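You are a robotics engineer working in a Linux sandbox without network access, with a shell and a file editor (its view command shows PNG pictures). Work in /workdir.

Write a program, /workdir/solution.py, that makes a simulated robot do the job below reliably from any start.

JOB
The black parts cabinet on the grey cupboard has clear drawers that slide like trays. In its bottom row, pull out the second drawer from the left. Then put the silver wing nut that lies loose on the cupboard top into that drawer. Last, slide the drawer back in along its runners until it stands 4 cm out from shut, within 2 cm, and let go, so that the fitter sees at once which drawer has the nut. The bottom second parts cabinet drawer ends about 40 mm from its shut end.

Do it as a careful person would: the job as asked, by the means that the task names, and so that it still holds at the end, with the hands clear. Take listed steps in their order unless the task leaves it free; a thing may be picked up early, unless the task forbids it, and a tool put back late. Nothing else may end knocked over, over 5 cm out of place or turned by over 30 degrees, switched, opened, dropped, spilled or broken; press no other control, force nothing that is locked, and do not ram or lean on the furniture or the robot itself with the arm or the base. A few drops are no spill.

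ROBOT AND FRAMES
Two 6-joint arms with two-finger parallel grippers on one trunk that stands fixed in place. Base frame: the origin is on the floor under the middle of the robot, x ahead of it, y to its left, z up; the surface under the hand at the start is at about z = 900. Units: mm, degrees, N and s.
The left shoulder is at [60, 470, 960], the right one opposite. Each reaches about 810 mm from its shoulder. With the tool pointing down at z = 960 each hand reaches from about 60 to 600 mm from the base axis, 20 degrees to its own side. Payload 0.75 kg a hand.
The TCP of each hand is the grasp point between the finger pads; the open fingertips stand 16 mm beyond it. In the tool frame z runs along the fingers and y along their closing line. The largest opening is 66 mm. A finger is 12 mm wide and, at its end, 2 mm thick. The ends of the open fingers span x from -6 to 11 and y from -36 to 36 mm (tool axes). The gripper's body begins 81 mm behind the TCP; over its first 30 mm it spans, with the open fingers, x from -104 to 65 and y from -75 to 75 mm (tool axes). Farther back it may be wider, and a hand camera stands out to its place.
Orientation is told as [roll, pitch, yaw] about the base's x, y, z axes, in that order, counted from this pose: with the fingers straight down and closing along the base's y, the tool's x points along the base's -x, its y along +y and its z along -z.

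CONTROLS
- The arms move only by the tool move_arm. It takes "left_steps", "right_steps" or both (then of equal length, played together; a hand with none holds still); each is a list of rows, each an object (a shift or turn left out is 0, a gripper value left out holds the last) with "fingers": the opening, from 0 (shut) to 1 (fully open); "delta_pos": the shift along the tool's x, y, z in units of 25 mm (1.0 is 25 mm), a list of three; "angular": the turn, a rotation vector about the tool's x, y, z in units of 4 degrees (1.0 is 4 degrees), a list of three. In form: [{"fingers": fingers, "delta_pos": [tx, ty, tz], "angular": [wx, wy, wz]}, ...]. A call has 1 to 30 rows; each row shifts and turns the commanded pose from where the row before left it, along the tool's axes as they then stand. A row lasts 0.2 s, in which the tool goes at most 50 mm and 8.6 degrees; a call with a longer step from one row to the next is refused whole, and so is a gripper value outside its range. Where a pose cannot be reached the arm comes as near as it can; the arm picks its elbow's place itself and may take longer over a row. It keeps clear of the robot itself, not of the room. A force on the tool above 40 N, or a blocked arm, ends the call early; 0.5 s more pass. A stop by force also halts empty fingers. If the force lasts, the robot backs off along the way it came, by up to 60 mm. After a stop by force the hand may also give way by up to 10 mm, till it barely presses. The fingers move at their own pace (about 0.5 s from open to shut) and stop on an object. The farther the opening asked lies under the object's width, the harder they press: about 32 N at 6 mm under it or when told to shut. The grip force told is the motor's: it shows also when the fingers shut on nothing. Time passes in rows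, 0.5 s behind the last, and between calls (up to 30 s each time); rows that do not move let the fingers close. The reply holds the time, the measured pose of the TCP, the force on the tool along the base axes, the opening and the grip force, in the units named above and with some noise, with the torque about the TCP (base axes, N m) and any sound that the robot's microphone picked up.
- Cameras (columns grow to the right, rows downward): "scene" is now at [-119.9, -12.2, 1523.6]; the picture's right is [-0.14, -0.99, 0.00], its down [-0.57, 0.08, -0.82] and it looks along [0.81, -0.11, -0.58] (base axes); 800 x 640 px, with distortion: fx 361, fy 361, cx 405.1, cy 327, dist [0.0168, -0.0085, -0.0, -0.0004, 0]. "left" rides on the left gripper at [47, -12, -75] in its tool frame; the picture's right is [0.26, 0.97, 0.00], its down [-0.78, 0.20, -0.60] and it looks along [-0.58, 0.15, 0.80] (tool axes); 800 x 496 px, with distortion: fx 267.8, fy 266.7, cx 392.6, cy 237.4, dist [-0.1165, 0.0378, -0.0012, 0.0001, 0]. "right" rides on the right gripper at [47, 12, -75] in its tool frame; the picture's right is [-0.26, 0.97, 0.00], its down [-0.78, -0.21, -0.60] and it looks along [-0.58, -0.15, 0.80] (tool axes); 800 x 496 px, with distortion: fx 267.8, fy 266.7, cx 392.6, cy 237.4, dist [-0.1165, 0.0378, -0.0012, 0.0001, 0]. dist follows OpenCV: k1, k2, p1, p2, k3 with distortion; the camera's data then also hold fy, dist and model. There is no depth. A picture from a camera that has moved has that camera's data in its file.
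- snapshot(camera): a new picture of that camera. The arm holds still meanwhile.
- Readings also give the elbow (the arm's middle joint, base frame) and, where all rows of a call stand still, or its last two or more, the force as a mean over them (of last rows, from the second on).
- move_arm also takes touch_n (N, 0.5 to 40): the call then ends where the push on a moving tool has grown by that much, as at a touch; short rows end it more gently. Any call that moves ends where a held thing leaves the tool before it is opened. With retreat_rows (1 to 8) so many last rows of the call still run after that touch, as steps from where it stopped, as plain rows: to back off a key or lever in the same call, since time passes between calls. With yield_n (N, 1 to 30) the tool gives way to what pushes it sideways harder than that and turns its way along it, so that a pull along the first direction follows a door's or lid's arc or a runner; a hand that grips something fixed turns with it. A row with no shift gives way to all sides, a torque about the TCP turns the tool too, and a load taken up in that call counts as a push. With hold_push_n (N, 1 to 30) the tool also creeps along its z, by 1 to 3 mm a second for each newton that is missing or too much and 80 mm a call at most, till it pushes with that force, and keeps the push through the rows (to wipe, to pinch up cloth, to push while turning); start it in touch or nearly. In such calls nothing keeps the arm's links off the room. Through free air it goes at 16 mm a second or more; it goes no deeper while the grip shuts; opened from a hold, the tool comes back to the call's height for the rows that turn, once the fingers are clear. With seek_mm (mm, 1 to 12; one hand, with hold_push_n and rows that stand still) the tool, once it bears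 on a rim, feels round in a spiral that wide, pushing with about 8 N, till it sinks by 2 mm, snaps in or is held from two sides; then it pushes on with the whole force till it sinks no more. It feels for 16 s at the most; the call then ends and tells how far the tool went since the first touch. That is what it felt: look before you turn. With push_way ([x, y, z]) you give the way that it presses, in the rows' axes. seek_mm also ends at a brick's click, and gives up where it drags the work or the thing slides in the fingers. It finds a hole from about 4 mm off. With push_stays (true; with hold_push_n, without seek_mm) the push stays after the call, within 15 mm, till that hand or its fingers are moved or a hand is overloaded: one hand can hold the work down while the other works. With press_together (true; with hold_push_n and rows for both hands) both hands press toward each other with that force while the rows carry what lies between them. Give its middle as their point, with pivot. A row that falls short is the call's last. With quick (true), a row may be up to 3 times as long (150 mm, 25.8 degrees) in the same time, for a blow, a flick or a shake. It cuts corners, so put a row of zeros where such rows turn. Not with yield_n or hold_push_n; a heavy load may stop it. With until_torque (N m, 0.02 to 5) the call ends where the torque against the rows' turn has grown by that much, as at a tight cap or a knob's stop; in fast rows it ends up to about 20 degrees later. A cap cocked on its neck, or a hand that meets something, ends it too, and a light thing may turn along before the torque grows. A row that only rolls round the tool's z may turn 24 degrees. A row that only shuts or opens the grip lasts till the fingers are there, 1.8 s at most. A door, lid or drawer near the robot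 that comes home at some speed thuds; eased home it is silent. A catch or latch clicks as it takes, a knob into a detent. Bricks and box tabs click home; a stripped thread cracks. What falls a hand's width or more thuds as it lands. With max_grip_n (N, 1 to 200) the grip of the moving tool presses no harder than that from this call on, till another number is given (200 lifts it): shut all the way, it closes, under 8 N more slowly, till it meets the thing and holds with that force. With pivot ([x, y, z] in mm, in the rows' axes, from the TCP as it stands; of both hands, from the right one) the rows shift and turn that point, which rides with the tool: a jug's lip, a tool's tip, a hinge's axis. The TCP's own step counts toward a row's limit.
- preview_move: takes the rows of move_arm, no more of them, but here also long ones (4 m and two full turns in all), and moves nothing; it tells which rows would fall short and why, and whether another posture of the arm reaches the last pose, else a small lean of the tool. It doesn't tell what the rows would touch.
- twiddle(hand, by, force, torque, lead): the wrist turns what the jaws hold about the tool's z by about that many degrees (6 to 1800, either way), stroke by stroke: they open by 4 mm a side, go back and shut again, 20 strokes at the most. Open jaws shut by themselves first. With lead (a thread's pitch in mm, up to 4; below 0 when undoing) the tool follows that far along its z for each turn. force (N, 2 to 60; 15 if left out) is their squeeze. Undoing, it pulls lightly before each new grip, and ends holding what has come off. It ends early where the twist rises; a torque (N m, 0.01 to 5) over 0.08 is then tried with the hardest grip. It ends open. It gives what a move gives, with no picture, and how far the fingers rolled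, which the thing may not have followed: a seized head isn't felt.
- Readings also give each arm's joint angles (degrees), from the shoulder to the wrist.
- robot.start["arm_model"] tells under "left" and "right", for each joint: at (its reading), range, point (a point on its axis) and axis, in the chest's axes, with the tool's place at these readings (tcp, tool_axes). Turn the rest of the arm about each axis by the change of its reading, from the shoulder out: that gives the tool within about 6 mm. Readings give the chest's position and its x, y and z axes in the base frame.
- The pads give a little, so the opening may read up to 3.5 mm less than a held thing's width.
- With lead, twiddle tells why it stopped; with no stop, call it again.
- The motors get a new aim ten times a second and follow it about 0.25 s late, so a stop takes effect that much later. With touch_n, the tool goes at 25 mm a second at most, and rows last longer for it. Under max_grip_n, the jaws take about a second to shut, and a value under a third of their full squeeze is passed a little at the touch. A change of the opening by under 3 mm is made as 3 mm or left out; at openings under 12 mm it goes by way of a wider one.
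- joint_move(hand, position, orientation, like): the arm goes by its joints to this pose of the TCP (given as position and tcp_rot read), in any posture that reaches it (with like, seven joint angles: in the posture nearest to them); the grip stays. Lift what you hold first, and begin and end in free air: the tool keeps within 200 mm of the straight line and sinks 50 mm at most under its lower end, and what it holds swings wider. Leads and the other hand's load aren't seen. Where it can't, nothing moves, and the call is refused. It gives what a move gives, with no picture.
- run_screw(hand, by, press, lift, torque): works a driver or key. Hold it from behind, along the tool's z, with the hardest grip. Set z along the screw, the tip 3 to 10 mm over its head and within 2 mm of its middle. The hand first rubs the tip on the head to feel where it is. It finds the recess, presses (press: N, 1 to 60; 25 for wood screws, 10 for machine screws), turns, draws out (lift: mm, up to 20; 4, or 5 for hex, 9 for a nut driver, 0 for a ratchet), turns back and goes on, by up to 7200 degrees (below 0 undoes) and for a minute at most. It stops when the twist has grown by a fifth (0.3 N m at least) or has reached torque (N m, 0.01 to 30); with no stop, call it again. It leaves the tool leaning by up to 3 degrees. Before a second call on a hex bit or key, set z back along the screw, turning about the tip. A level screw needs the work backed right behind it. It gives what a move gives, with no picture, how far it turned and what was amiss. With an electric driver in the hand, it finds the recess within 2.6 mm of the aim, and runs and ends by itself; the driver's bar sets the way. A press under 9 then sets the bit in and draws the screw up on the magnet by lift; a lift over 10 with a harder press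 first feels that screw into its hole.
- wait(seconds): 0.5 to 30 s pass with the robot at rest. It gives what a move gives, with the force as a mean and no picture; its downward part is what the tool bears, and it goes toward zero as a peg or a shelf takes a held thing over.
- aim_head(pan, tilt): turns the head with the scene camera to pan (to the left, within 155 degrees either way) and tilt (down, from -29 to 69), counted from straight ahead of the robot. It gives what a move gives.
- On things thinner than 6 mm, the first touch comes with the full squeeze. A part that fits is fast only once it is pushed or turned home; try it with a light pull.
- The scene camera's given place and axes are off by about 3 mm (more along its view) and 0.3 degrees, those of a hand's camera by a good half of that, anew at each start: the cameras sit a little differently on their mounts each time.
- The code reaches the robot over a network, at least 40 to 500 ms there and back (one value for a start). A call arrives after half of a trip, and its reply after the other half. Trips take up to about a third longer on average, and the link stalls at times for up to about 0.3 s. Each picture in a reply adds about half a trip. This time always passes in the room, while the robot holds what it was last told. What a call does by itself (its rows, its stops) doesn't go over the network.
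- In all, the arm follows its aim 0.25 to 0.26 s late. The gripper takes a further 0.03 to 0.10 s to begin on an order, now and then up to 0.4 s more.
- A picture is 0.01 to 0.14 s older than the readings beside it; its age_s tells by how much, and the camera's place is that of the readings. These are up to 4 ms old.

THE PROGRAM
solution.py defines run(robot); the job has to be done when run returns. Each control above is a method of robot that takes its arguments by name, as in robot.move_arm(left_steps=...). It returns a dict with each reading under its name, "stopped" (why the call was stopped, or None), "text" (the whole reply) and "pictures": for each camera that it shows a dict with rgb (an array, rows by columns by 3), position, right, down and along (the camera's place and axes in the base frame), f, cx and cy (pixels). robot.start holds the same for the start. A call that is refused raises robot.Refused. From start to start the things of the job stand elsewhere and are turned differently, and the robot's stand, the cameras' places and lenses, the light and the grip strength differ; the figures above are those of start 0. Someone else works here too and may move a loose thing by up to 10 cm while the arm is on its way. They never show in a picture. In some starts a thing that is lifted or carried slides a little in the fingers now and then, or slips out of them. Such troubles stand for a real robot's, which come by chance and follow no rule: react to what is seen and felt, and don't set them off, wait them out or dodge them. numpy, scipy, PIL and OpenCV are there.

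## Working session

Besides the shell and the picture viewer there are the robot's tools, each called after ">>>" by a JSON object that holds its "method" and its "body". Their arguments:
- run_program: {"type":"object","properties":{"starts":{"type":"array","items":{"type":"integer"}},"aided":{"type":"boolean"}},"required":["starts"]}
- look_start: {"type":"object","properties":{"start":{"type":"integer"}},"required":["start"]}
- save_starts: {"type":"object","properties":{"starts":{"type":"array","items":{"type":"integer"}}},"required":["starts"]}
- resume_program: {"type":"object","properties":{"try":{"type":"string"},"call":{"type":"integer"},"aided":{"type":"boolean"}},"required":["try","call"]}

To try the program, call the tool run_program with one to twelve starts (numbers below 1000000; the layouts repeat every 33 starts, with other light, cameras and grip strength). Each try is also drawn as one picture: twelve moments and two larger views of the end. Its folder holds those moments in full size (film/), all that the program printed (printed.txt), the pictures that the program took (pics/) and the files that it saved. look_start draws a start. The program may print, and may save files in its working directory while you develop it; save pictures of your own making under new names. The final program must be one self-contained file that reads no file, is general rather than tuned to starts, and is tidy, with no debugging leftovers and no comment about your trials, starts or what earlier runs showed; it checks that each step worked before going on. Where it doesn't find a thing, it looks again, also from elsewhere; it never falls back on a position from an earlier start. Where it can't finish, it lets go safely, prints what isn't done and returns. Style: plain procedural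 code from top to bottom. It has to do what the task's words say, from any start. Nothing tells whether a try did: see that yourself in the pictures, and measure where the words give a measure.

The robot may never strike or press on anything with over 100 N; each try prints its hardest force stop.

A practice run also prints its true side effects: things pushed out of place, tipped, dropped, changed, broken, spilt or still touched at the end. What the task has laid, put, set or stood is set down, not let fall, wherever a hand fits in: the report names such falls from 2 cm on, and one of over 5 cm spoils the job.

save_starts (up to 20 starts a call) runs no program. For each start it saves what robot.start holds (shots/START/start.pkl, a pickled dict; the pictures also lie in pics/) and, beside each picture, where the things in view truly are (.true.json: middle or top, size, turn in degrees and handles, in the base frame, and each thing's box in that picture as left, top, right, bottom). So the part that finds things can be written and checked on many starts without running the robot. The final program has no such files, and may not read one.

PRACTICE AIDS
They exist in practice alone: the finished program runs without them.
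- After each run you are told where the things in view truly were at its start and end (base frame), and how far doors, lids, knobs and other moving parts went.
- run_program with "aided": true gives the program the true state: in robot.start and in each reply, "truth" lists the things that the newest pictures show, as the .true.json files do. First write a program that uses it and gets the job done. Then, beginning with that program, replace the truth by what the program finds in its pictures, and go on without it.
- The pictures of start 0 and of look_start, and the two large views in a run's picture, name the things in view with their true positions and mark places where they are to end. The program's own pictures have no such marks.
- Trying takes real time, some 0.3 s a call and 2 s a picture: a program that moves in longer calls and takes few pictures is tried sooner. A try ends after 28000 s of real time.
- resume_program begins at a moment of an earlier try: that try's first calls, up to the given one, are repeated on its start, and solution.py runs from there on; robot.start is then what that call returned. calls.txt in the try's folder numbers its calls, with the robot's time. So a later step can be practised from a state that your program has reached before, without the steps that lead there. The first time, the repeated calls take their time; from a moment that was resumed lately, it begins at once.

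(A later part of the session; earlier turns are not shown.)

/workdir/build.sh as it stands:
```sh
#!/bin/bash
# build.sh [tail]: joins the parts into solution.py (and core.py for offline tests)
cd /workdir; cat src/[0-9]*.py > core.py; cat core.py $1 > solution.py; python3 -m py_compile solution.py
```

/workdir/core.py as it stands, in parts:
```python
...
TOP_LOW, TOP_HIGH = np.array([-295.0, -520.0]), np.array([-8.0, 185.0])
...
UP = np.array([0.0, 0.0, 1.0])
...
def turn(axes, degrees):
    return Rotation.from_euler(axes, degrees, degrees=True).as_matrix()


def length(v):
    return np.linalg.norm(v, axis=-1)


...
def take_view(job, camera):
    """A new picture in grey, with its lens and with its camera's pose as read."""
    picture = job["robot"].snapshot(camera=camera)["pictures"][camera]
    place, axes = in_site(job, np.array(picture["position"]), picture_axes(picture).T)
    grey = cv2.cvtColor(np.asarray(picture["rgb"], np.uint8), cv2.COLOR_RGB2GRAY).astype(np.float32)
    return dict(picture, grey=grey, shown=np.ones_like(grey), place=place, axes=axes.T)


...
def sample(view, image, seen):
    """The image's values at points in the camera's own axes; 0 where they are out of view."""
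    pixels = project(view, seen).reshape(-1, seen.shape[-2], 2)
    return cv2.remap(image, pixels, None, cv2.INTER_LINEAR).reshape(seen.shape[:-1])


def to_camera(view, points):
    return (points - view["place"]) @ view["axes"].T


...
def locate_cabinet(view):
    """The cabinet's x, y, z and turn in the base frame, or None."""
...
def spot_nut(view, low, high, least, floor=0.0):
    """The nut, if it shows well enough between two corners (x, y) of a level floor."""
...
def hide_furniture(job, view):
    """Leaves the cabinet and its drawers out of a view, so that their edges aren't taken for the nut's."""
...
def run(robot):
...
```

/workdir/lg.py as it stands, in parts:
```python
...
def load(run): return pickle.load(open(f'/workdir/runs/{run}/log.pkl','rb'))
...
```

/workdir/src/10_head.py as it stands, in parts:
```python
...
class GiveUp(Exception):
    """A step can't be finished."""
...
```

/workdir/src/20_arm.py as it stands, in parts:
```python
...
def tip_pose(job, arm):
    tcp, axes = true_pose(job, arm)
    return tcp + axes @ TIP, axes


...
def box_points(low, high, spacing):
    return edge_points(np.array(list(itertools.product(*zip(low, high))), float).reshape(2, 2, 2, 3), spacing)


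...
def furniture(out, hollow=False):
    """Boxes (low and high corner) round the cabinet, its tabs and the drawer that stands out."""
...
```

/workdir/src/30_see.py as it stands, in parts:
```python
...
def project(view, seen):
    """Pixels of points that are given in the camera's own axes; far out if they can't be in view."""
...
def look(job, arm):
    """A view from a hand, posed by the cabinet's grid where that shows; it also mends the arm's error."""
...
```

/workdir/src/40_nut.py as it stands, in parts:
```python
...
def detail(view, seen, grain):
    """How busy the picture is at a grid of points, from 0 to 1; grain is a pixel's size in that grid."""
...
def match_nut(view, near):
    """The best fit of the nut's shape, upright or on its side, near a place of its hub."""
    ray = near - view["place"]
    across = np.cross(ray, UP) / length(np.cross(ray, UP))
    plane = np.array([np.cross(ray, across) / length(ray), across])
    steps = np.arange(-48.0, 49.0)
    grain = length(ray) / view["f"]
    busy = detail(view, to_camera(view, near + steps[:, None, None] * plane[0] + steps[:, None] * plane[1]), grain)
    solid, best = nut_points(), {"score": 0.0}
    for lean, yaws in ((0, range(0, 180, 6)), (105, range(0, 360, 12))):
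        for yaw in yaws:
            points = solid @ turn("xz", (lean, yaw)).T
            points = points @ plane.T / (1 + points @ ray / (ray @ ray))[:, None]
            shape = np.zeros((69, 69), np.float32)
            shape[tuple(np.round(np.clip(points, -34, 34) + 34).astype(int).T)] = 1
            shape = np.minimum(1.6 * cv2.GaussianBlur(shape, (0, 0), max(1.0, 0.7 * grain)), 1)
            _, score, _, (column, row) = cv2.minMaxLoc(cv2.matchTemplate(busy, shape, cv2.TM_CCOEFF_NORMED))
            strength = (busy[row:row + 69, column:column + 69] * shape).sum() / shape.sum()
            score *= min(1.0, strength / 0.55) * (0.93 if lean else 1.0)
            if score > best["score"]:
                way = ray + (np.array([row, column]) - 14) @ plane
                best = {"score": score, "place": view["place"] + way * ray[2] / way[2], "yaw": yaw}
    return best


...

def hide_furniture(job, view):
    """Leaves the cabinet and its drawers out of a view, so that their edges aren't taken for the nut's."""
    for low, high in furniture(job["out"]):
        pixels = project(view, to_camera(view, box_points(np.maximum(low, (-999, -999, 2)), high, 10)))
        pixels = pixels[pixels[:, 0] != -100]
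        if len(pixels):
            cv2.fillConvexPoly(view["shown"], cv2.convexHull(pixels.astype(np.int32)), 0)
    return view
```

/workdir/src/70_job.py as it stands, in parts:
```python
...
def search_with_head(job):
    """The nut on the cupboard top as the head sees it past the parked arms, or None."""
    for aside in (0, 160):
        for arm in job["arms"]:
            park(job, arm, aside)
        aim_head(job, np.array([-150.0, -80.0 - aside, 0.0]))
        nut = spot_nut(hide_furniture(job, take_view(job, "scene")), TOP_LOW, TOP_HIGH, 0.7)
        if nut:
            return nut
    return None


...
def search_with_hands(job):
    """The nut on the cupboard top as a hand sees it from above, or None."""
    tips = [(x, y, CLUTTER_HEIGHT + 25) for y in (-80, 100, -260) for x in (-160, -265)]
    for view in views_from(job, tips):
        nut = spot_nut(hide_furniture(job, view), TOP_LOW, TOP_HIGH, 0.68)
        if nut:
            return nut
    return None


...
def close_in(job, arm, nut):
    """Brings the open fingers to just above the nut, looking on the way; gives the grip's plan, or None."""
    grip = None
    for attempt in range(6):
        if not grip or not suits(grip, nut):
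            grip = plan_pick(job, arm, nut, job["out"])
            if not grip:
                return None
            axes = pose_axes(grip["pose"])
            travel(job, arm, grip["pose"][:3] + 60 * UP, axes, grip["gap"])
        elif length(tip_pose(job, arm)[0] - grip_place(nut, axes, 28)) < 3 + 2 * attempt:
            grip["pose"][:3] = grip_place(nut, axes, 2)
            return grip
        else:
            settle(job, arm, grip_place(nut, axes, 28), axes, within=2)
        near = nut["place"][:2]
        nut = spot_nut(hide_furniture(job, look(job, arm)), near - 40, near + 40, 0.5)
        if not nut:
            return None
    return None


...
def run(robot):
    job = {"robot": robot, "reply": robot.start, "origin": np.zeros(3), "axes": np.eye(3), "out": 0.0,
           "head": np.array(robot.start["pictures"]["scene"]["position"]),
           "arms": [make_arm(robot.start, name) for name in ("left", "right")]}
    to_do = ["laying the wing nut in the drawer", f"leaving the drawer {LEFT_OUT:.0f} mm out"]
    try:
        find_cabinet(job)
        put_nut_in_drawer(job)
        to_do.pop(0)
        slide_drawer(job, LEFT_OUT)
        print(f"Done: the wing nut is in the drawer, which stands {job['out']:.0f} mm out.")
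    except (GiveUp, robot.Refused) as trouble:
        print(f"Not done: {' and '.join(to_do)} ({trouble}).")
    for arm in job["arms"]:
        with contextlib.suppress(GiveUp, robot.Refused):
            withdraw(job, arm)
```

View /workdir/runs/014_start119/film.png

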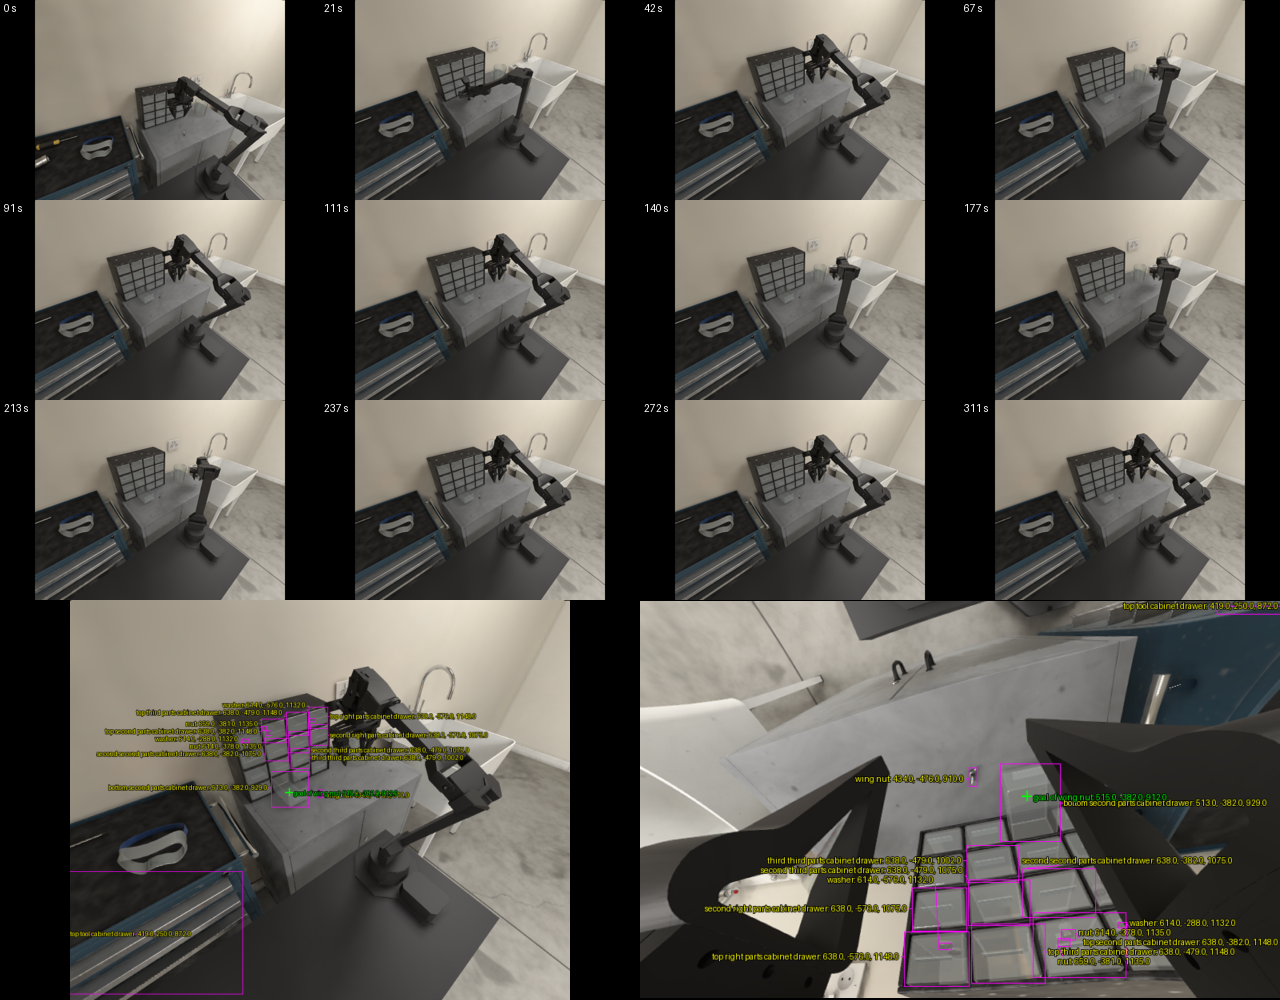

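```bash
cd /workdir && cat > rp.py <<'EOF'
import json, sys, cv2, numpy as np, glob, os
from core import *
import core
np.set_printoptions(precision=1, suppress=True, linewidth=200)
class R:
    def __init__(s, p): s.p = p
    def snapshot(s, camera):
        j = json.load(open(s.p[:-4] + '.json')); j['rgb'] = cv2.imread(s.p)[..., ::-1].copy()
        return {'pictures': {camera: j}}
def view(job, p):
    job['robot'] = R(p); return take_view(job, 'scene')
def site(run):
    ps = sorted(glob.glob(f'runs/{run}/pics/*_scene.png'))[1:]
    job = dict(origin=np.zeros(3), axes=np.eye(3), out=0.0)
    for k, p in enumerate(ps):
        f = locate_cabinet(view(job, p))
        if f is not None: break
    job['origin'], job['axes'] = f[:3], turn('z', f[3])
    return job, ps[k + 1:]
if __name__ == '__main__':
    job, ps = site(sys.argv[1]); print(job['origin'])
    m = core.match_nut
    def mm(v, near):
        r = m(v, near); print('    cand', near, round(r['score'], 2), r.get('place'), r.get('yaw')); return r
    core.match_nut = mm
    for k, p in enumerate(ps[:5]):
        job['out'] = 125 * (k > 0)
        v = hide_furniture(job, view(job, p)); n = core.spot_nut(v, TOP_LOW, TOP_HIGH, 0.7); print(p, n)
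EOF
python3 rp.py 014_start119; cat runs/014_start119/pics/036_scene.json
```

```text
[ 569.4 -383.4  900.1]
    cand [-199. -100.    5.] 0.8 [-196.8 -104.4    5. ] 162
    cand [-199.  -455.5    5. ] 0.72 [-196.  -460.1    5. ] 126
    cand [ -28.  -320.5    5. ] 0.5 [ -23.3 -326.3    5. ] 108
    cand [-254.5   74.     5. ] 0.24 [-248.7   70.8    5. ] 150
    cand [-64.   42.5   5. ] 0.19 [-57.9  40.9   5. ] 162
    cand [ -26.5 -433.     5. ] 0.53 [ -22.7 -440.2    5. ] 84
runs/014_start119/pics/006_scene.png {'score': 0.7994346618652344, 'place': array([-196.8, -104.4,    5. ]), 'yaw': 162}
    cand [-199. -100.    5.] 0.8 [-196.8 -104.4    5. ] 162
    cand [-197.5 -455.5    5. ] 0.79 [-195.3 -460.7    5. ] 126
    cand [ -40.  -317.5    5. ] 0.52 [ -34.7 -322.6    5. ] 108
    cand [-254.5   72.5    5. ] 0.3 [-249.4   70.8    5. ] 156
    cand [-100.  -260.5    5. ] 0.22 [ -97.5 -262.9    5. ] 138
    cand [ -40. -430.    5.] 0.48 [ -38.4 -436.4    5. ] 90
runs/014_start119/pics/030_scene.png {'score': 0.7969719767570496, 'place': array([-196.8, -104.4,    5. ]), 'yaw': 162}
    cand [-137.5  -91.     5. ] 0.76 [-135.   -92.8    5. ] 144
    cand [-199.  -455.5    5. ] 0.81 [-195.1 -459.6    5. ] 126
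    cand [ -40. -343.    5.] 0.51 [ -29.1 -345.3    5. ] 6
    cand [-254.5   72.5    5. ] 0.26 [-249.4   70.8    5. ] 150
    cand [-100.  -260.5    5. ] 0.23 [ -97.5 -262.9    5. ] 138
    cand [ -58. -226.    5.] 0.16 [ -55.4 -228.2    5. ] 138
runs/014_start119/pics/036_scene.png {'score': np.float32(0.81283724), 'place': array([-195.1, -459.6,    5. ]), 'yaw': 126}
    cand [-137.5  -91.     5. ] 0.76 [-136.3  -91.9    5. ] 144
    cand [-197.5 -455.5    5. ] 0.8 [-194.5 -460.1    5. ] 126
    cand [ -38.5 -340.     5. ] 0.51 [ -27.  -344.3    5. ] 6
    cand [-254.5   72.5    5. ] 0.31 [-249.4   70.8    5. ] 156
    cand [-100.  -260.5    5. ] 0.27 [ -96.3 -264.1    5. ] 138
    cand [ -40. -403.    5.] 0.58 [ -36.3 -410.     5. ] 84
runs/014_start119/pics/043_scene.png {'score': np.float32(0.8047869), 'place': array([-194.5, -460.1,    5. ]), 'yaw': 126}
    cand [-137.5  -91.     5. ] 0.76 [-136.3  -91.9    5. ] 144
    cand [-197.5 -455.5    5. ] 0.79 [-195.3 -460.7    5. ] 126
    cand [ -38.5 -343.     5. ] 0.52 [ -28.3 -346.     5. ] 6
    cand [-254.5   72.5    5. ] 0.28 [-248.2   70.1    5. ] 156
    cand [-100.  -260.5    5. ] 0.22 [ -96.3 -264.1    5. ] 138
    cand [ -40. -406.    5.] 0.56 [ -36.3 -413.1    5. ] 84
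runs/014_start119/pics/050_scene.png {'score': np.float32(0.78564316), 'place': array([-195.3, -460.7,    5. ]), 'yaw': 126}
{"position": [-141.3, -50.9, 1512.3], "right": [-0.6121, -0.7908, 0.0], "down": [-0.5362, 0.4151, -0.7349], "along": [0.5812, -0.4499, -0.6781], "f": 365.6, "cx": 405.1, "cy": 327.0, "fy": 365.6, "dist": [0.0168, -0.0085, -0.0, -0.0004, 0], "model": "radial", "age_s": 0.031}
```

```bash
cd /workdir && rm -f pics/z.png && python3 - <<'EOF'
import cv2, numpy as np
a=cv2.imread('runs/014_start119/pics/036_scene.png')
c=cv2.resize(a[230:440,280:620],None,fx=3,fy=3,interpolation=cv2.INTER_CUBIC)
b=cv2.imread('runs/014_start119/pics/039_right.png'); b=cv2.resize(b,(1020,632))
cv2.imwrite('pics/z.png',np.vstack([c,b]))
EOF
```

```text
(no output)
```

View /workdir/pics/z.png

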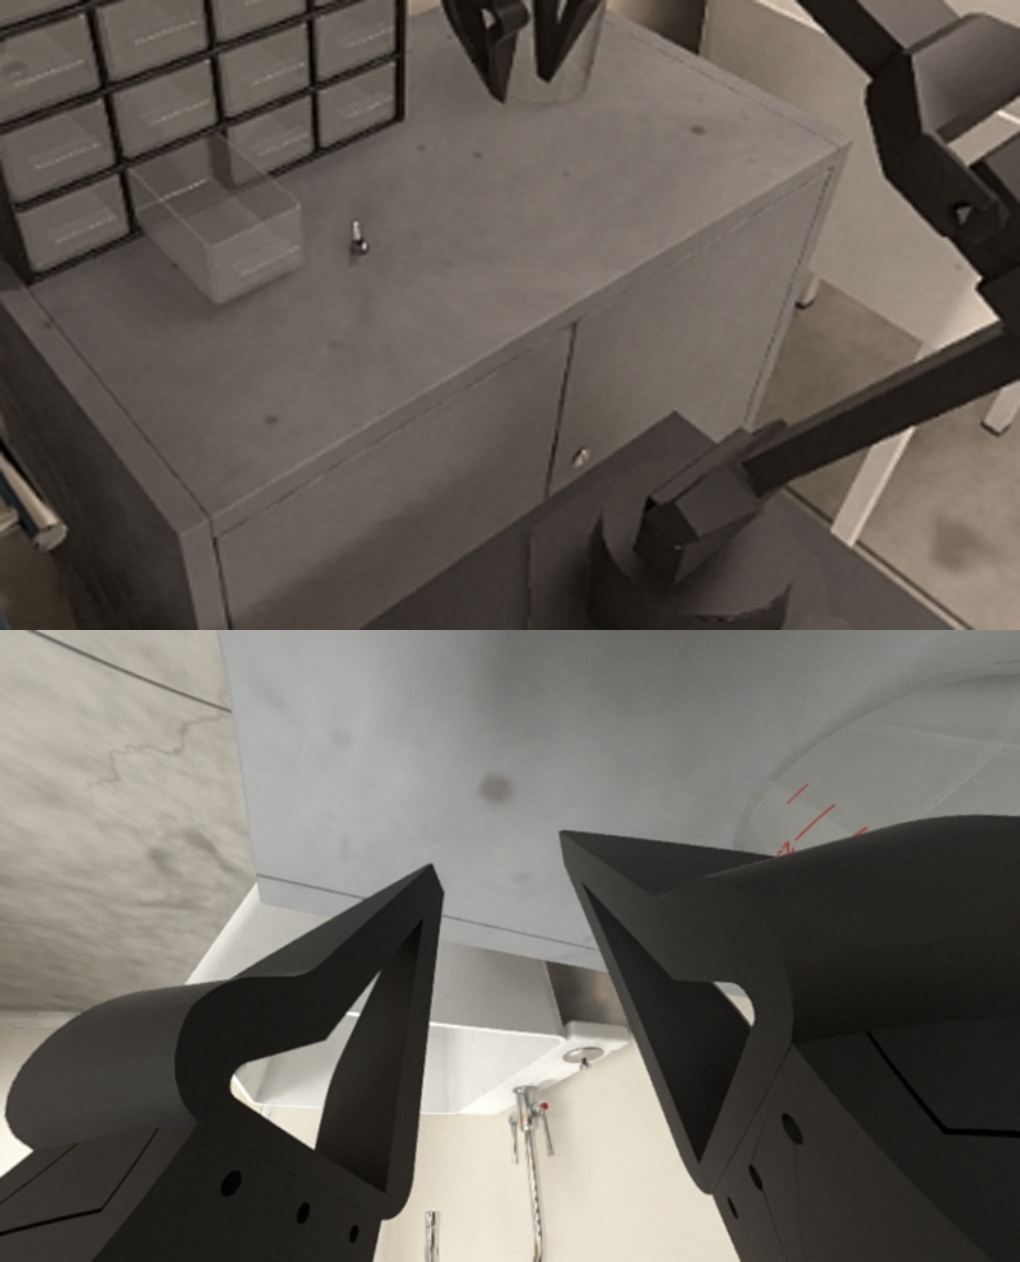

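```bash
cd /workdir && cat > cands.py <<'EOF'
import pickle, glob, json, sys, cv2, numpy as np
from multiprocessing import Pool
import core
from core import *
import rp
def feats(v, c):
    near = c['place']; ray = near - v['place']
    across = np.cross(ray, UP) / length(np.cross(ray, UP)); plane = np.array([np.cross(ray, across) / length(ray), across])
    st = np.arange(-34., 35.); g = sample(v, v['grey'], to_camera(v, near + st[:, None, None] * plane[0] + st[:, None] * plane[1]))
    s = np.log(g + 8); r = np.hypot(st[:, None], st); bg = np.median(s[r > 24])
    return dict(hi=float(s[r < 20].max() - bg), lo=float(bg - s[r < 20].min()), bg=float(np.exp(bg) - 8), px=float(length(ray) / v['f']), patch=g.astype(np.uint8))
def cands(v, tn, tag):
    out = []; m = core.match_nut
    def mm(v, near):
        r = m(v, near)
        if r['score'] > 0.5: out.append(dict(r, tag=tag, true=bool(tn is not None and length(r['place'][:2] - tn[:2]) < 22), **feats(v, r)))
        return r
    core.match_nut = mm
    core.spot_nut(v, TOP_LOW, TOP_HIGH, 0.7); core.match_nut = m
    return out
def do_run(run):
    out = []
    for k, (tag, v, j) in enumerate(pickle.load(open(run + '/log.pkl', 'rb'))):
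        if tag != 'scene' or not j['origin'].any() or not j.get('truth'): continue
        v = dict(v, grey=cv2.cvtColor(np.asarray(v['rgb'], np.uint8), cv2.COLOR_RGB2GRAY).astype(np.float32), shown=v['shown'].astype(np.float32))
        tn = [np.array(a['centre']) - j['origin'] for a in j['truth'] if a['name'] == 'wing nut']
        out += cands(hide_furniture(dict(out=j['out']), v), tn[0] if tn else None, f'{run[5:]}:{k}')
    return out
def do_shot(s):
    st = pickle.load(open(f'shots/{s}/start.pkl', 'rb'))
    class R:
        def snapshot(self, camera): return st
    job = dict(origin=np.zeros(3), axes=np.eye(3), out=0.0, robot=R())
    f = locate_cabinet(take_view(job, 'scene'))
    if f is None: return []
    job['origin'], job['axes'] = f[:3], turn('z', f[3])
    T = json.load(open(glob.glob(f'shots/{s}/pics/*scene.true.json')[0]))
    T = T if isinstance(T, list) else [x for y in T.values() if isinstance(y, list) for x in y]
    tn = [np.array(a['centre']) - job['origin'] for a in T if a['name'] == 'wing nut']
    return cands(hide_furniture(job, take_view(job, 'scene')), tn[0] if tn else None, f'shot{s}')
def do_plain(run):
    job, ps = rp.site(run[5:]); out = []
    for k, p in enumerate(ps[:4]):
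        job['out'] = 125.
        c = cands(hide_furniture(job, rp.view(job, p)), None, f'{run[5:]}:{k}')
        for x in c: x['true'] = None
        out += c
    return out
def do(a): return globals()[a[0]](a[1])
if __name__ == '__main__':
    jobs = [('do_run', r[:-8]) for r in sorted(glob.glob('runs/01*/log.pkl') + glob.glob('runs/009*/log.pkl'))] + [('do_shot', s) for s in range(40)] + [('do_plain', r) for r in sorted(glob.glob('runs/014*'))]
    with Pool(4) as p: res = sum(p.map(do, jobs, 1), [])
    pickle.dump(res, open('cands.pkl', 'wb')); print(len(res))
EOF
nproc; ls shots/0/pics; time OMP_NUM_THREADS=1 python3 cands.py
```

```text
2
000_left.json
000_left.png
000_left.true.json
000_right.json
000_right.png
000_right.true.json
000_scene.json
000_scene.png
000_scene.true.json
523
real	1m0.504s
user	1m56.462s
sys	0m2.128s
```

```bash
cd /workdir && rm -f pics/z.png && python3 - <<'EOF'
import pickle, numpy as np, cv2
C=pickle.load(open('cands.pkl','rb'))
T=[c for c in C if c['true']]; F=[c for c in C if c['true'] is False]; U=[c for c in C if c['true'] is None]
pr=lambda c: print(c['tag'],round(float(c['score']),2),c['place'][:2].round(),'hi %.2f lo %.2f sum %.2f bg %.0f px %.1f'%(c['hi'],c['lo'],c['hi']+c['lo'],c['bg'],c['px']))
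print(len(T),len(F),len(U))
print('true score pct',np.percentile([c['score'] for c in T],[0,2,10,50]).round(2),'range',np.percentile([c['hi']+c['lo'] for c in T],[0,2,10,50]).round(2),'hi',np.percentile([c['hi'] for c in T],[0,2,10,50]).round(2),'lo',np.percentile([c['lo'] for c in T],[0,2,10,50]).round(2))
print('weak true'); [pr(c) for c in sorted(T,key=lambda c:c['hi']+c['lo'])[:6]]; [pr(c) for c in sorted(T,key=lambda c:c['score'])[:5]]
print('false'); Fs=sorted(F,key=lambda c:-c['score'])[:16]; [pr(c) for c in Fs]
print('unknown'); Us=[c for c in U if c['score']>0.62 and c['hi']+c['lo']<1.0 or 0.62<c['score']<0.74]; [pr(c) for c in Us]
rows=[sorted(T,key=lambda c:c['hi']+c['lo'])[:10],sorted(T,key=lambda c:c['score'])[:10],Fs[:10],(Us*10)[:10]]
cv2.imwrite('pics/z.png',cv2.resize(np.vstack([np.hstack([c['patch'] for c in r]) for r in rows]),None,fx=1.7,fy=1.7))
EOF
```

```text
94 306 123
true score pct [0.54 0.74 0.79 0.85] range [0.93 1.07 1.19 1.66] hi [0.1  0.13 0.25 0.47] lo [0.49 0.61 0.85 1.15]
weak true
010_start17:9 0.85 [-215. -188.] hi 0.25 lo 0.68 sum 0.93 bg 104 px 2.2
012_start35:13 0.82 [-207. -137.] hi 0.46 lo 0.49 sum 0.95 bg 97 px 2.4
shot37 0.84 [-240.  -73.] hi 0.13 lo 0.95 sum 1.09 bg 143 px 2.5
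012_start35:7 0.86 [-222. -148.] hi 0.40 lo 0.72 sum 1.12 bg 99 px 2.4
shot38 0.83 [-111.  -65.] hi 0.31 lo 0.83 sum 1.14 bg 110 px 2.4
011_start32:1 0.83 [ -63. -117.] hi 0.22 lo 0.92 sum 1.14 bg 101 px 2.3
shot7 0.54 [-111. -152.] hi 0.74 lo 1.14 sum 1.88 bg 102 px 2.6
shot32 0.56 [ -61. -121.] hi 0.24 lo 1.19 sum 1.43 bg 106 px 2.3
011_start27:10 0.77 [-85. -69.] hi 0.52 lo 1.34 sum 1.86 bg 102 px 2.2
013_start6:7 0.77 [-212.  110.] hi 0.66 lo 1.39 sum 2.05 bg 104 px 2.1
013_start6:12 0.78 [-212.  110.] hi 0.66 lo 1.43 sum 2.09 bg 104 px 2.1
false
shot20 0.85 [-196. -458.] hi 0.06 lo 0.31 sum 0.37 bg 148 px 3.0
shot30 0.84 [-197. -463.] hi 0.04 lo 0.31 sum 0.36 bg 136 px 3.0
012_start43:1 0.84 [-195. -461.] hi 0.04 lo 0.32 sum 0.36 bg 144 px 2.6
shot7 0.84 [-198. -460.] hi 0.05 lo 0.32 sum 0.36 bg 127 px 2.6
012_start43:8 0.82 [-195. -461.] hi 0.05 lo 0.31 sum 0.36 bg 145 px 2.6
shot29 0.82 [-198. -462.] hi 0.06 lo 0.30 sum 0.36 bg 115 px 2.9
shot38 0.82 [-198. -462.] hi 0.04 lo 0.28 sum 0.31 bg 143 px 2.7
shot10 0.82 [ -24. -226.] hi 0.05 lo 1.63 sum 1.68 bg 127 px 2.5
012_start43:6 0.82 [-195. -461.] hi 0.05 lo 0.31 sum 0.36 bg 144 px 2.6
shot30 0.8 [ -34. -234.] hi 0.09 lo 1.32 sum 1.41 bg 115 px 3.0
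010_start20:1 0.8 [-191. -460.] hi 0.05 lo 0.31 sum 0.36 bg 152 px 3.1
010_start20:6 0.8 [-191. -460.] hi 0.05 lo 0.31 sum 0.36 bg 152 px 3.1
shot28 0.8 [ -25. -194.] hi 0.07 lo 1.17 sum 1.25 bg 110 px 2.3
012_start63:6 0.79 [-194. -464.] hi 0.03 lo 0.30 sum 0.33 bg 145 px 2.4
shot37 0.79 [-198. -461.] hi 0.06 lo 0.28 sum 0.34 bg 146 px 2.7
012_start63:1 0.77 [-194. -464.] hi 0.03 lo 0.28 sum 0.32 bg 145 px 2.4
unknown
014_start112:0 0.63 [-185. -422.] hi 0.14 lo 0.34 sum 0.48 bg 116 px 2.5
014_start112:1 0.64 [-186. -421.] hi 0.14 lo 0.34 sum 0.48 bg 117 px 2.5
014_start112:2 0.64 [-187. -420.] hi 0.13 lo 0.32 sum 0.46 bg 116 px 2.5
014_start112:3 0.63 [-187. -420.] hi 0.13 lo 0.33 sum 0.46 bg 117 px 2.5
014_start113:0 0.68 [-197. -460.] hi 0.05 lo 0.30 sum 0.34 bg 135 px 2.3
014_start113:0 0.62 [ -63. -454.] hi 0.11 lo 0.33 sum 0.43 bg 123 px 2.5
014_start113:1 0.66 [-197. -460.] hi 0.04 lo 0.30 sum 0.34 bg 136 px 2.3
014_start113:1 0.63 [ -61. -455.] hi 0.10 lo 0.34 sum 0.44 bg 123 px 2.5
014_start114:0 0.7 [-197. -461.] hi 0.05 lo 0.30 sum 0.34 bg 117 px 2.2
014_start114:1 0.72 [-197. -461.] hi 0.05 lo 0.30 sum 0.35 bg 117 px 2.2
014_start117:0 0.62 [-198. -460.] hi 0.08 lo 0.29 sum 0.37 bg 142 px 2.6
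014_start117:0 0.63 [ -29. -369.] hi 0.06 lo 0.38 sum 0.44 bg 121 px 2.8
014_start117:1 0.63 [ -26. -369.] hi 0.07 lo 0.41 sum 0.48 bg 121 px 2.8
014_start119:0 0.72 [-196. -460.] hi 0.06 lo 0.28 sum 0.34 bg 125 px 3.1
014_start119:1 0.79 [-195. -461.] hi 0.05 lo 0.30 sum 0.35 bg 125 px 3.1
014_start119:2 0.81 [-195. -460.] hi 0.05 lo 0.32 sum 0.37 bg 125 px 3.1
014_start119:3 0.8 [-194. -460.] hi 0.05 lo 0.31 sum 0.37 bg 125 px 3.1
014_start121:0 0.67 [-196. -461.] hi 0.07 lo 0.30 sum 0.37 bg 134 px 2.6
014_start121:0 0.65 [-113. -454.] hi 0.15 lo 0.31 sum 0.45 bg 126 px 2.8
014_start121:1 0.7 [-196. -461.] hi 0.06 lo 0.29 sum 0.35 bg 135 px 2.6
014_start121:1 0.66 [-113. -454.] hi 0.16 lo 0.29 sum 0.45 bg 125 px 2.8
014_start121:2 0.65 [-196. -461.] hi 0.06 lo 0.32 sum 0.38 bg 134 px 2.6
014_start121:2 0.66 [-114. -452.] hi 0.14 lo 0.31 sum 0.45 bg 125 px 2.8
014_start122:0 0.7 [-196. -462.] hi 0.08 lo 0.30 sum 0.38 bg 113 px 2.4
014_start122:1 0.64 [-196. -462.] hi 0.08 lo 0.30 sum 0.37 bg 114 px 2.4
014_start125:1 0.62 [ -36. -456.] hi 0.09 lo 0.35 sum 0.44 bg 93 px 2.3
014_start128:0 0.65 [-198. -461.] hi 0.08 lo 0.28 sum 0.36 bg 130 px 2.2
014_start128:0 0.63 [ -58. -369.] hi 0.03 lo 0.37 sum 0.40 bg 111 px 2.3
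014_start128:0 0.62 [-106. -455.] hi 0.18 lo 0.29 sum 0.46 bg 118 px 2.3
014_start128:1 0.65 [-198. -461.] hi 0.07 lo 0.28 sum 0.35 bg 131 px 2.2
014_start128:1 0.62 [ -59. -368.] hi 0.05 lo 0.34 sum 0.39 bg 111 px 2.3
014_start128:1 0.62 [-106. -455.] hi 0.17 lo 0.30 sum 0.47 bg 118 px 2.3
014_start128:2 0.65 [-199. -461.] hi 0.07 lo 0.27 sum 0.35 bg 132 px 2.2
014_start128:2 0.62 [ -59. -368.] hi 0.04 lo 0.36 sum 0.40 bg 111 px 2.3
014_start130:0 0.64 [-195. -461.] hi 0.05 lo 0.29 sum 0.34 bg 137 px 2.2
014_start130:0 0.64 [-125. -452.] hi 0.18 lo 0.30 sum 0.48 bg 118 px 2.3
014_start130:0 0.63 [ -67. -372.] hi 0.06 lo 0.34 sum 0.39 bg 109 px 2.3
014_start130:1 0.66 [-195. -461.] hi 0.04 lo 0.29 sum 0.33 bg 137 px 2.2
014_start130:1 0.63 [-124. -453.] hi 0.18 lo 0.31 sum 0.49 bg 118 px 2.3
014_start130:2 0.63 [-195. -461.] hi 0.04 lo 0.29 sum 0.34 bg 137 px 2.2
014_start130:2 0.65 [-124. -453.] hi 0.19 lo 0.31 sum 0.50 bg 117 px 2.3
```

View /workdir/pics/z.png

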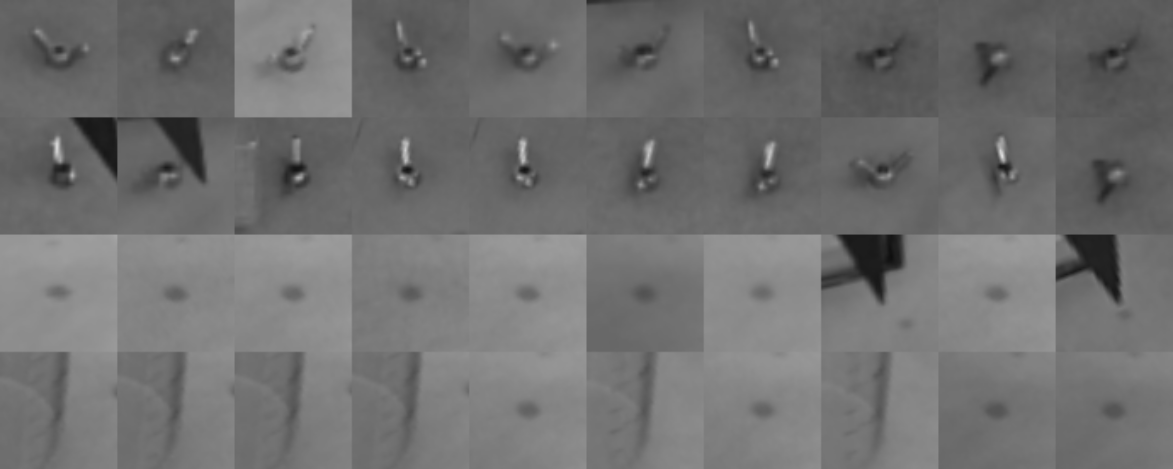

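```bash
cd /workdir && python3 - <<'EOF'
def sub(path, a, b):
    s = open(path).read(); assert s.count(a) == 1, (path, a, s.count(a)); open(path, 'w').write(s.replace(a, b))
p = 'src/40_nut.py'
sub(p, '''    """The best fit of the nut's shape, upright or on its side, near a place of its hub."""''',
 '''    """The best fit of the nut's shape, upright or on its side, near a place; unlike a stain, it has glints."""''')
sub(p, '''    busy = detail(view, to_camera(view, near + steps[:, None, None] * plane[0] + steps[:, None] * plane[1]), grain)
''', '''    seen = to_camera(view, near + steps[:, None, None] * plane[0] + steps[:, None] * plane[1])
    busy, shade = detail(view, seen, grain), np.log(sample(view, view["grey"], seen) + 8)
''')
sub(p, '''            strength = (busy[row:row + 69, column:column + 69] * shape).sum() / shape.sum()
            score *= min(1.0, strength / 0.55) * (0.93 if lean else 1.0)
''', '''            under = np.s_[row:row + 69, column:column + 69]
            strength, contrast = (busy[under] * shape).sum() / shape.sum(), np.ptp(shade[under][shape > 0.5])
            score *= min(1.0, strength / 0.55) * min(1.0, contrast / 0.75) * (0.93 if lean else 1.0)
''')
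sub(p, '''def hide_furniture(job, view):
    """Leaves the cabinet and its drawers out of a view, so that their edges aren't taken for the nut's."""
    for low, high in furniture(job["out"]):
        pixels = project(view, to_camera(view, box_points(np.maximum(low, (-999, -999, 2)), high, 10)))
        pixels = pixels[pixels[:, 0] != -100]
        if len(pixels):
            cv2.fillConvexPoly(view["shown"], cv2.convexHull(pixels.astype(np.int32)), 0)
    return view
''', '''def hide(view, points):
    """Leaves what lies within some points out of a view, so that its edges aren't taken for the nut's."""
    pixels = project(view, to_camera(view, points))
    pixels = pixels[pixels[:, 0] != -100]
    if len(pixels):
        cv2.fillConvexPoly(view["shown"], cv2.convexHull(pixels.astype(np.int32)), 0)


def hide_furniture(job, view):
    for low, high in furniture(job["out"]):
        hide(view, box_points(np.maximum(low, (-999, -999, 2)), high, 10))
    return view
''')
p = 'src/70_job.py'
sub(p, '''    """The nut on the cupboard top as the head sees it past the parked arms, or None."""''',
 '''    """The nut as the head sees it past the parked arms, but not where a hand has looked in vain; or None."""''')
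sub(p, '''        nut = spot_nut(hide_furniture(job, take_view(job, "scene")), TOP_LOW, TOP_HIGH, 0.7)
''', '''        view = hide_furniture(job, take_view(job, "scene"))
        for arm in job["arms"]:
            tip, axes = tip_pose(job, arm)
            hide(view, tip + box_points((-40, -60, -100), (40, 60, 15), 100) @ axes.T)
        for place in job["empty"]:
            hide(view, box_points(place - (12, 12, 0), place + (12, 12, 0), 100))
        nut = spot_nut(view, TOP_LOW, TOP_HIGH, 0.68)
''')
sub(p, 'for x in (-160, -265)]', 'for x in (-200, -320)]')
sub(p, '''        near = nut["place"][:2]
        nut = spot_nut(hide_furniture(job, look(job, arm)), near - 40, near + 40, 0.5)
        if not nut:
            return None
''', '''        near = nut["place"]
        nut = spot_nut(hide_furniture(job, look(job, arm)), near[:2] - 40, near[:2] + 40, 0.5)
        job["empty"] = [] if nut else job["empty"] + [near]
        if not nut:
            return None
''')
sub(p, '''        if not nut:
            raise GiveUp("the wing nut was not found")
''', '''        if not nut and not job["empty"]:
            raise GiveUp("the wing nut was not found")
        if not nut:
            job["empty"] = []
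            continue
''')
sub(p, '''"axes": np.eye(3), "out": 0.0,
''', '''"axes": np.eye(3), "out": 0.0, "empty": [],
''')
EOF
./build.sh dev.py && python3 - <<'EOF'
import pickle
C=pickle.load(open('/workdir/cands.pkl','rb'))
for c in sorted([c for c in C if c['true'] is False and c['hi']+c['lo']>0.55 and not c['tag'].startswith('shot')],key=lambda c:-c['score'])[:10]: print(c['tag'],round(float(c['score']),2),c['place'].round(),round(c['hi'],2),round(c['lo'],2))
EOF
cp cands.pkl cands_old.pkl; OMP_NUM_THREADS=1 python3 cands.py; python3 - <<'EOF'
import pickle, numpy as np
C=pickle.load(open('/workdir/cands.pkl','rb'))
T=[c for c in C if c['true']]; print(len(T), sorted(round(float(c['score']),2) for c in T)[:12])
for c in sorted([c for c in C if c['true'] is False],key=lambda c:-c['score'])[:14]: print(c['tag'],round(float(c['score']),2),c['place'].round(),round(c['hi'],2),round(c['lo'],2))
print(sorted(round(float(c['score']),2) for c in C if c['true'] is None))
EOF
```

```text
010_start5:1 0.64 [ -67. -459.    5.] 0.16 0.4
010_start5:6 0.63 [ -68. -459.    5.] 0.17 0.49
010_start5:11 0.63 [ -70. -457.    5.] 0.16 0.45
011_start27:10 0.63 [-186. -417.    5.] 0.17 0.39
012_start52:12 0.56 [-167. -498.    5.] 0.17 0.38
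012_start63:6 0.56 [-238.  174.    5.] 0.65 0.57
010_start5:1 0.56 [ -56. -469.    5.] 0.18 0.4
012_start60:7 0.55 [-130. -468.    5.] 0.13 0.44
012_start63:1 0.54 [-238.  174.    5.] 0.64 0.6
013_start10:6 0.53 [-178.  172.    5.] 0.21 0.97
173
94 [0.54, 0.56, 0.77, 0.77, 0.78, 0.78, 0.79, 0.79, 0.79, 0.79, 0.79, 0.8]
shot10 0.82 [ -24. -226.    5.] 0.05 1.63
shot30 0.8 [ -34. -234.    5.] 0.09 1.32
shot28 0.8 [ -25. -194.    5.] 0.07 1.17
shot3 0.75 [ -48. -143.    5.] 0.1 0.99
shot12 0.75 [-28.  57.   5.] 0.01 0.78
shot12 0.72 [ -51. -177.    5.] 0.09 0.88
shot7 0.72 [ -13. -267.    5.] 0.09 1.04
shot0 0.72 [ -45. -128.    5.] 0.12 1.18
shot15 0.71 [ -49. -169.    5.] 0.08 1.09
shot5 0.67 [ -25. -202.    5.] 0.12 1.68
shot3 0.65 [-33. 126.   5.] 0.09 0.76
shot0 0.61 [ -39. -249.    5.] 0.11 1.39
shot16 0.59 [ -67. -171.    5.] 0.07 1.46
shot38 0.58 [  -5. -309.    5.] 0.01 1.58
[0.5, 0.51, 0.51, 0.51, 0.52, 0.52, 0.53, 0.58, 0.76, 0.76, 0.79, 0.8, 0.8, 0.8, 0.81, 0.81, 0.82, 0.82, 0.83, 0.83, 0.83, 0.83, 0.84, 0.84, 0.84, 0.84, 0.84, 0.85, 0.85, 0.85, 0.86, 0.86, 0.86, 0.86, 0.86, 0.87, 0.87, 0.87, 0.88]
```

```bash
cd /workdir && cat > hv.py <<'EOF'
import pickle, glob, cv2, numpy as np, re
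from multiprocessing import Pool
import core
from core import *
src = open('core.py').read(); old = {}
exec(src.replace('min(1.0, contrast / 0.75)', '1.0'), old)
def do(run):
    out = []
    for k, (tag, v, j) in enumerate(pickle.load(open(run + '/log.pkl', 'rb'))):
        if tag == 'scene' or not j.get('truth'): continue
        tn = [np.array(a['centre']) - j['origin'] for a in j['truth'] if a['name'] == 'wing nut']
        if not tn or tn[0][2] > 26: continue
        tn = tn[0]; floor = 12.0 if tn[2] > 14 and abs(tn[1]) < 44 and tn[0] > -j['out'] else 0.0
        if tn[0] > 0 or length(v['place'] - tn) > 260: continue
        v = dict(v, grey=cv2.cvtColor(np.asarray(v['rgb'], np.uint8), cv2.COLOR_RGB2GRAY).astype(np.float32), shown=v['shown'].astype(np.float32))
        a = old['spot_nut'](v, tn[:2] - 25, tn[:2] + 25, 0.45, floor); b = spot_nut(v, tn[:2] - 25, tn[:2] + 25, 0.3, floor)
        if a: out.append((run[5:], k, floor, round(float(a['score']), 2), round(float(b['score']), 2) if b else 0, round(float(length(a['place'] - b['place'])), 1) if b else None))
    return out
if __name__ == '__main__':
    with Pool(2) as p: res = sum(p.map(do, [r[:-8] for r in sorted(glob.glob('runs/01[1-3]*/log.pkl'))], 1), [])
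    print(len(res), 'views;', sum(r[2] > 0 for r in res), 'in drawer'); print([r for r in res if r[3] != r[4]])
    print('drawer scores', sorted(r[4] for r in res if r[2] > 0))
EOF
OMP_NUM_THREADS=1 python3 hv.py; python3 - <<'EOF'
import pickle
C=pickle.load(open('/workdir/cands.pkl','rb'))
print([(c['tag'],round(float(c['score']),2)) for c in sorted([c for c in C if c['true'] is False and not c['tag'].startswith('shot')],key=lambda c:-c['score'])[:6]])
EOF
```

```text
145 views; 20 in drawer
[('012_start52', 20, 12.0, 0.48, 0.47, 0.0), ('013_start2', 29, 12.0, 0.59, 0.41, 0.0)]
drawer scores [0.41, 0.47, 0.6, 0.67, 0.68, 0.71, 0.75, 0.76, 0.76, 0.78, 0.78, 0.79, 0.79, 0.79, 0.8, 0.81, 0.81, 0.81, 0.81, 0.82]
[('012_start63:6', 0.56), ('010_start5:6', 0.55), ('012_start63:1', 0.54), ('013_start10:6', 0.53), ('011_start32:7', 0.53), ('010_start20:6', 0.53)]
```

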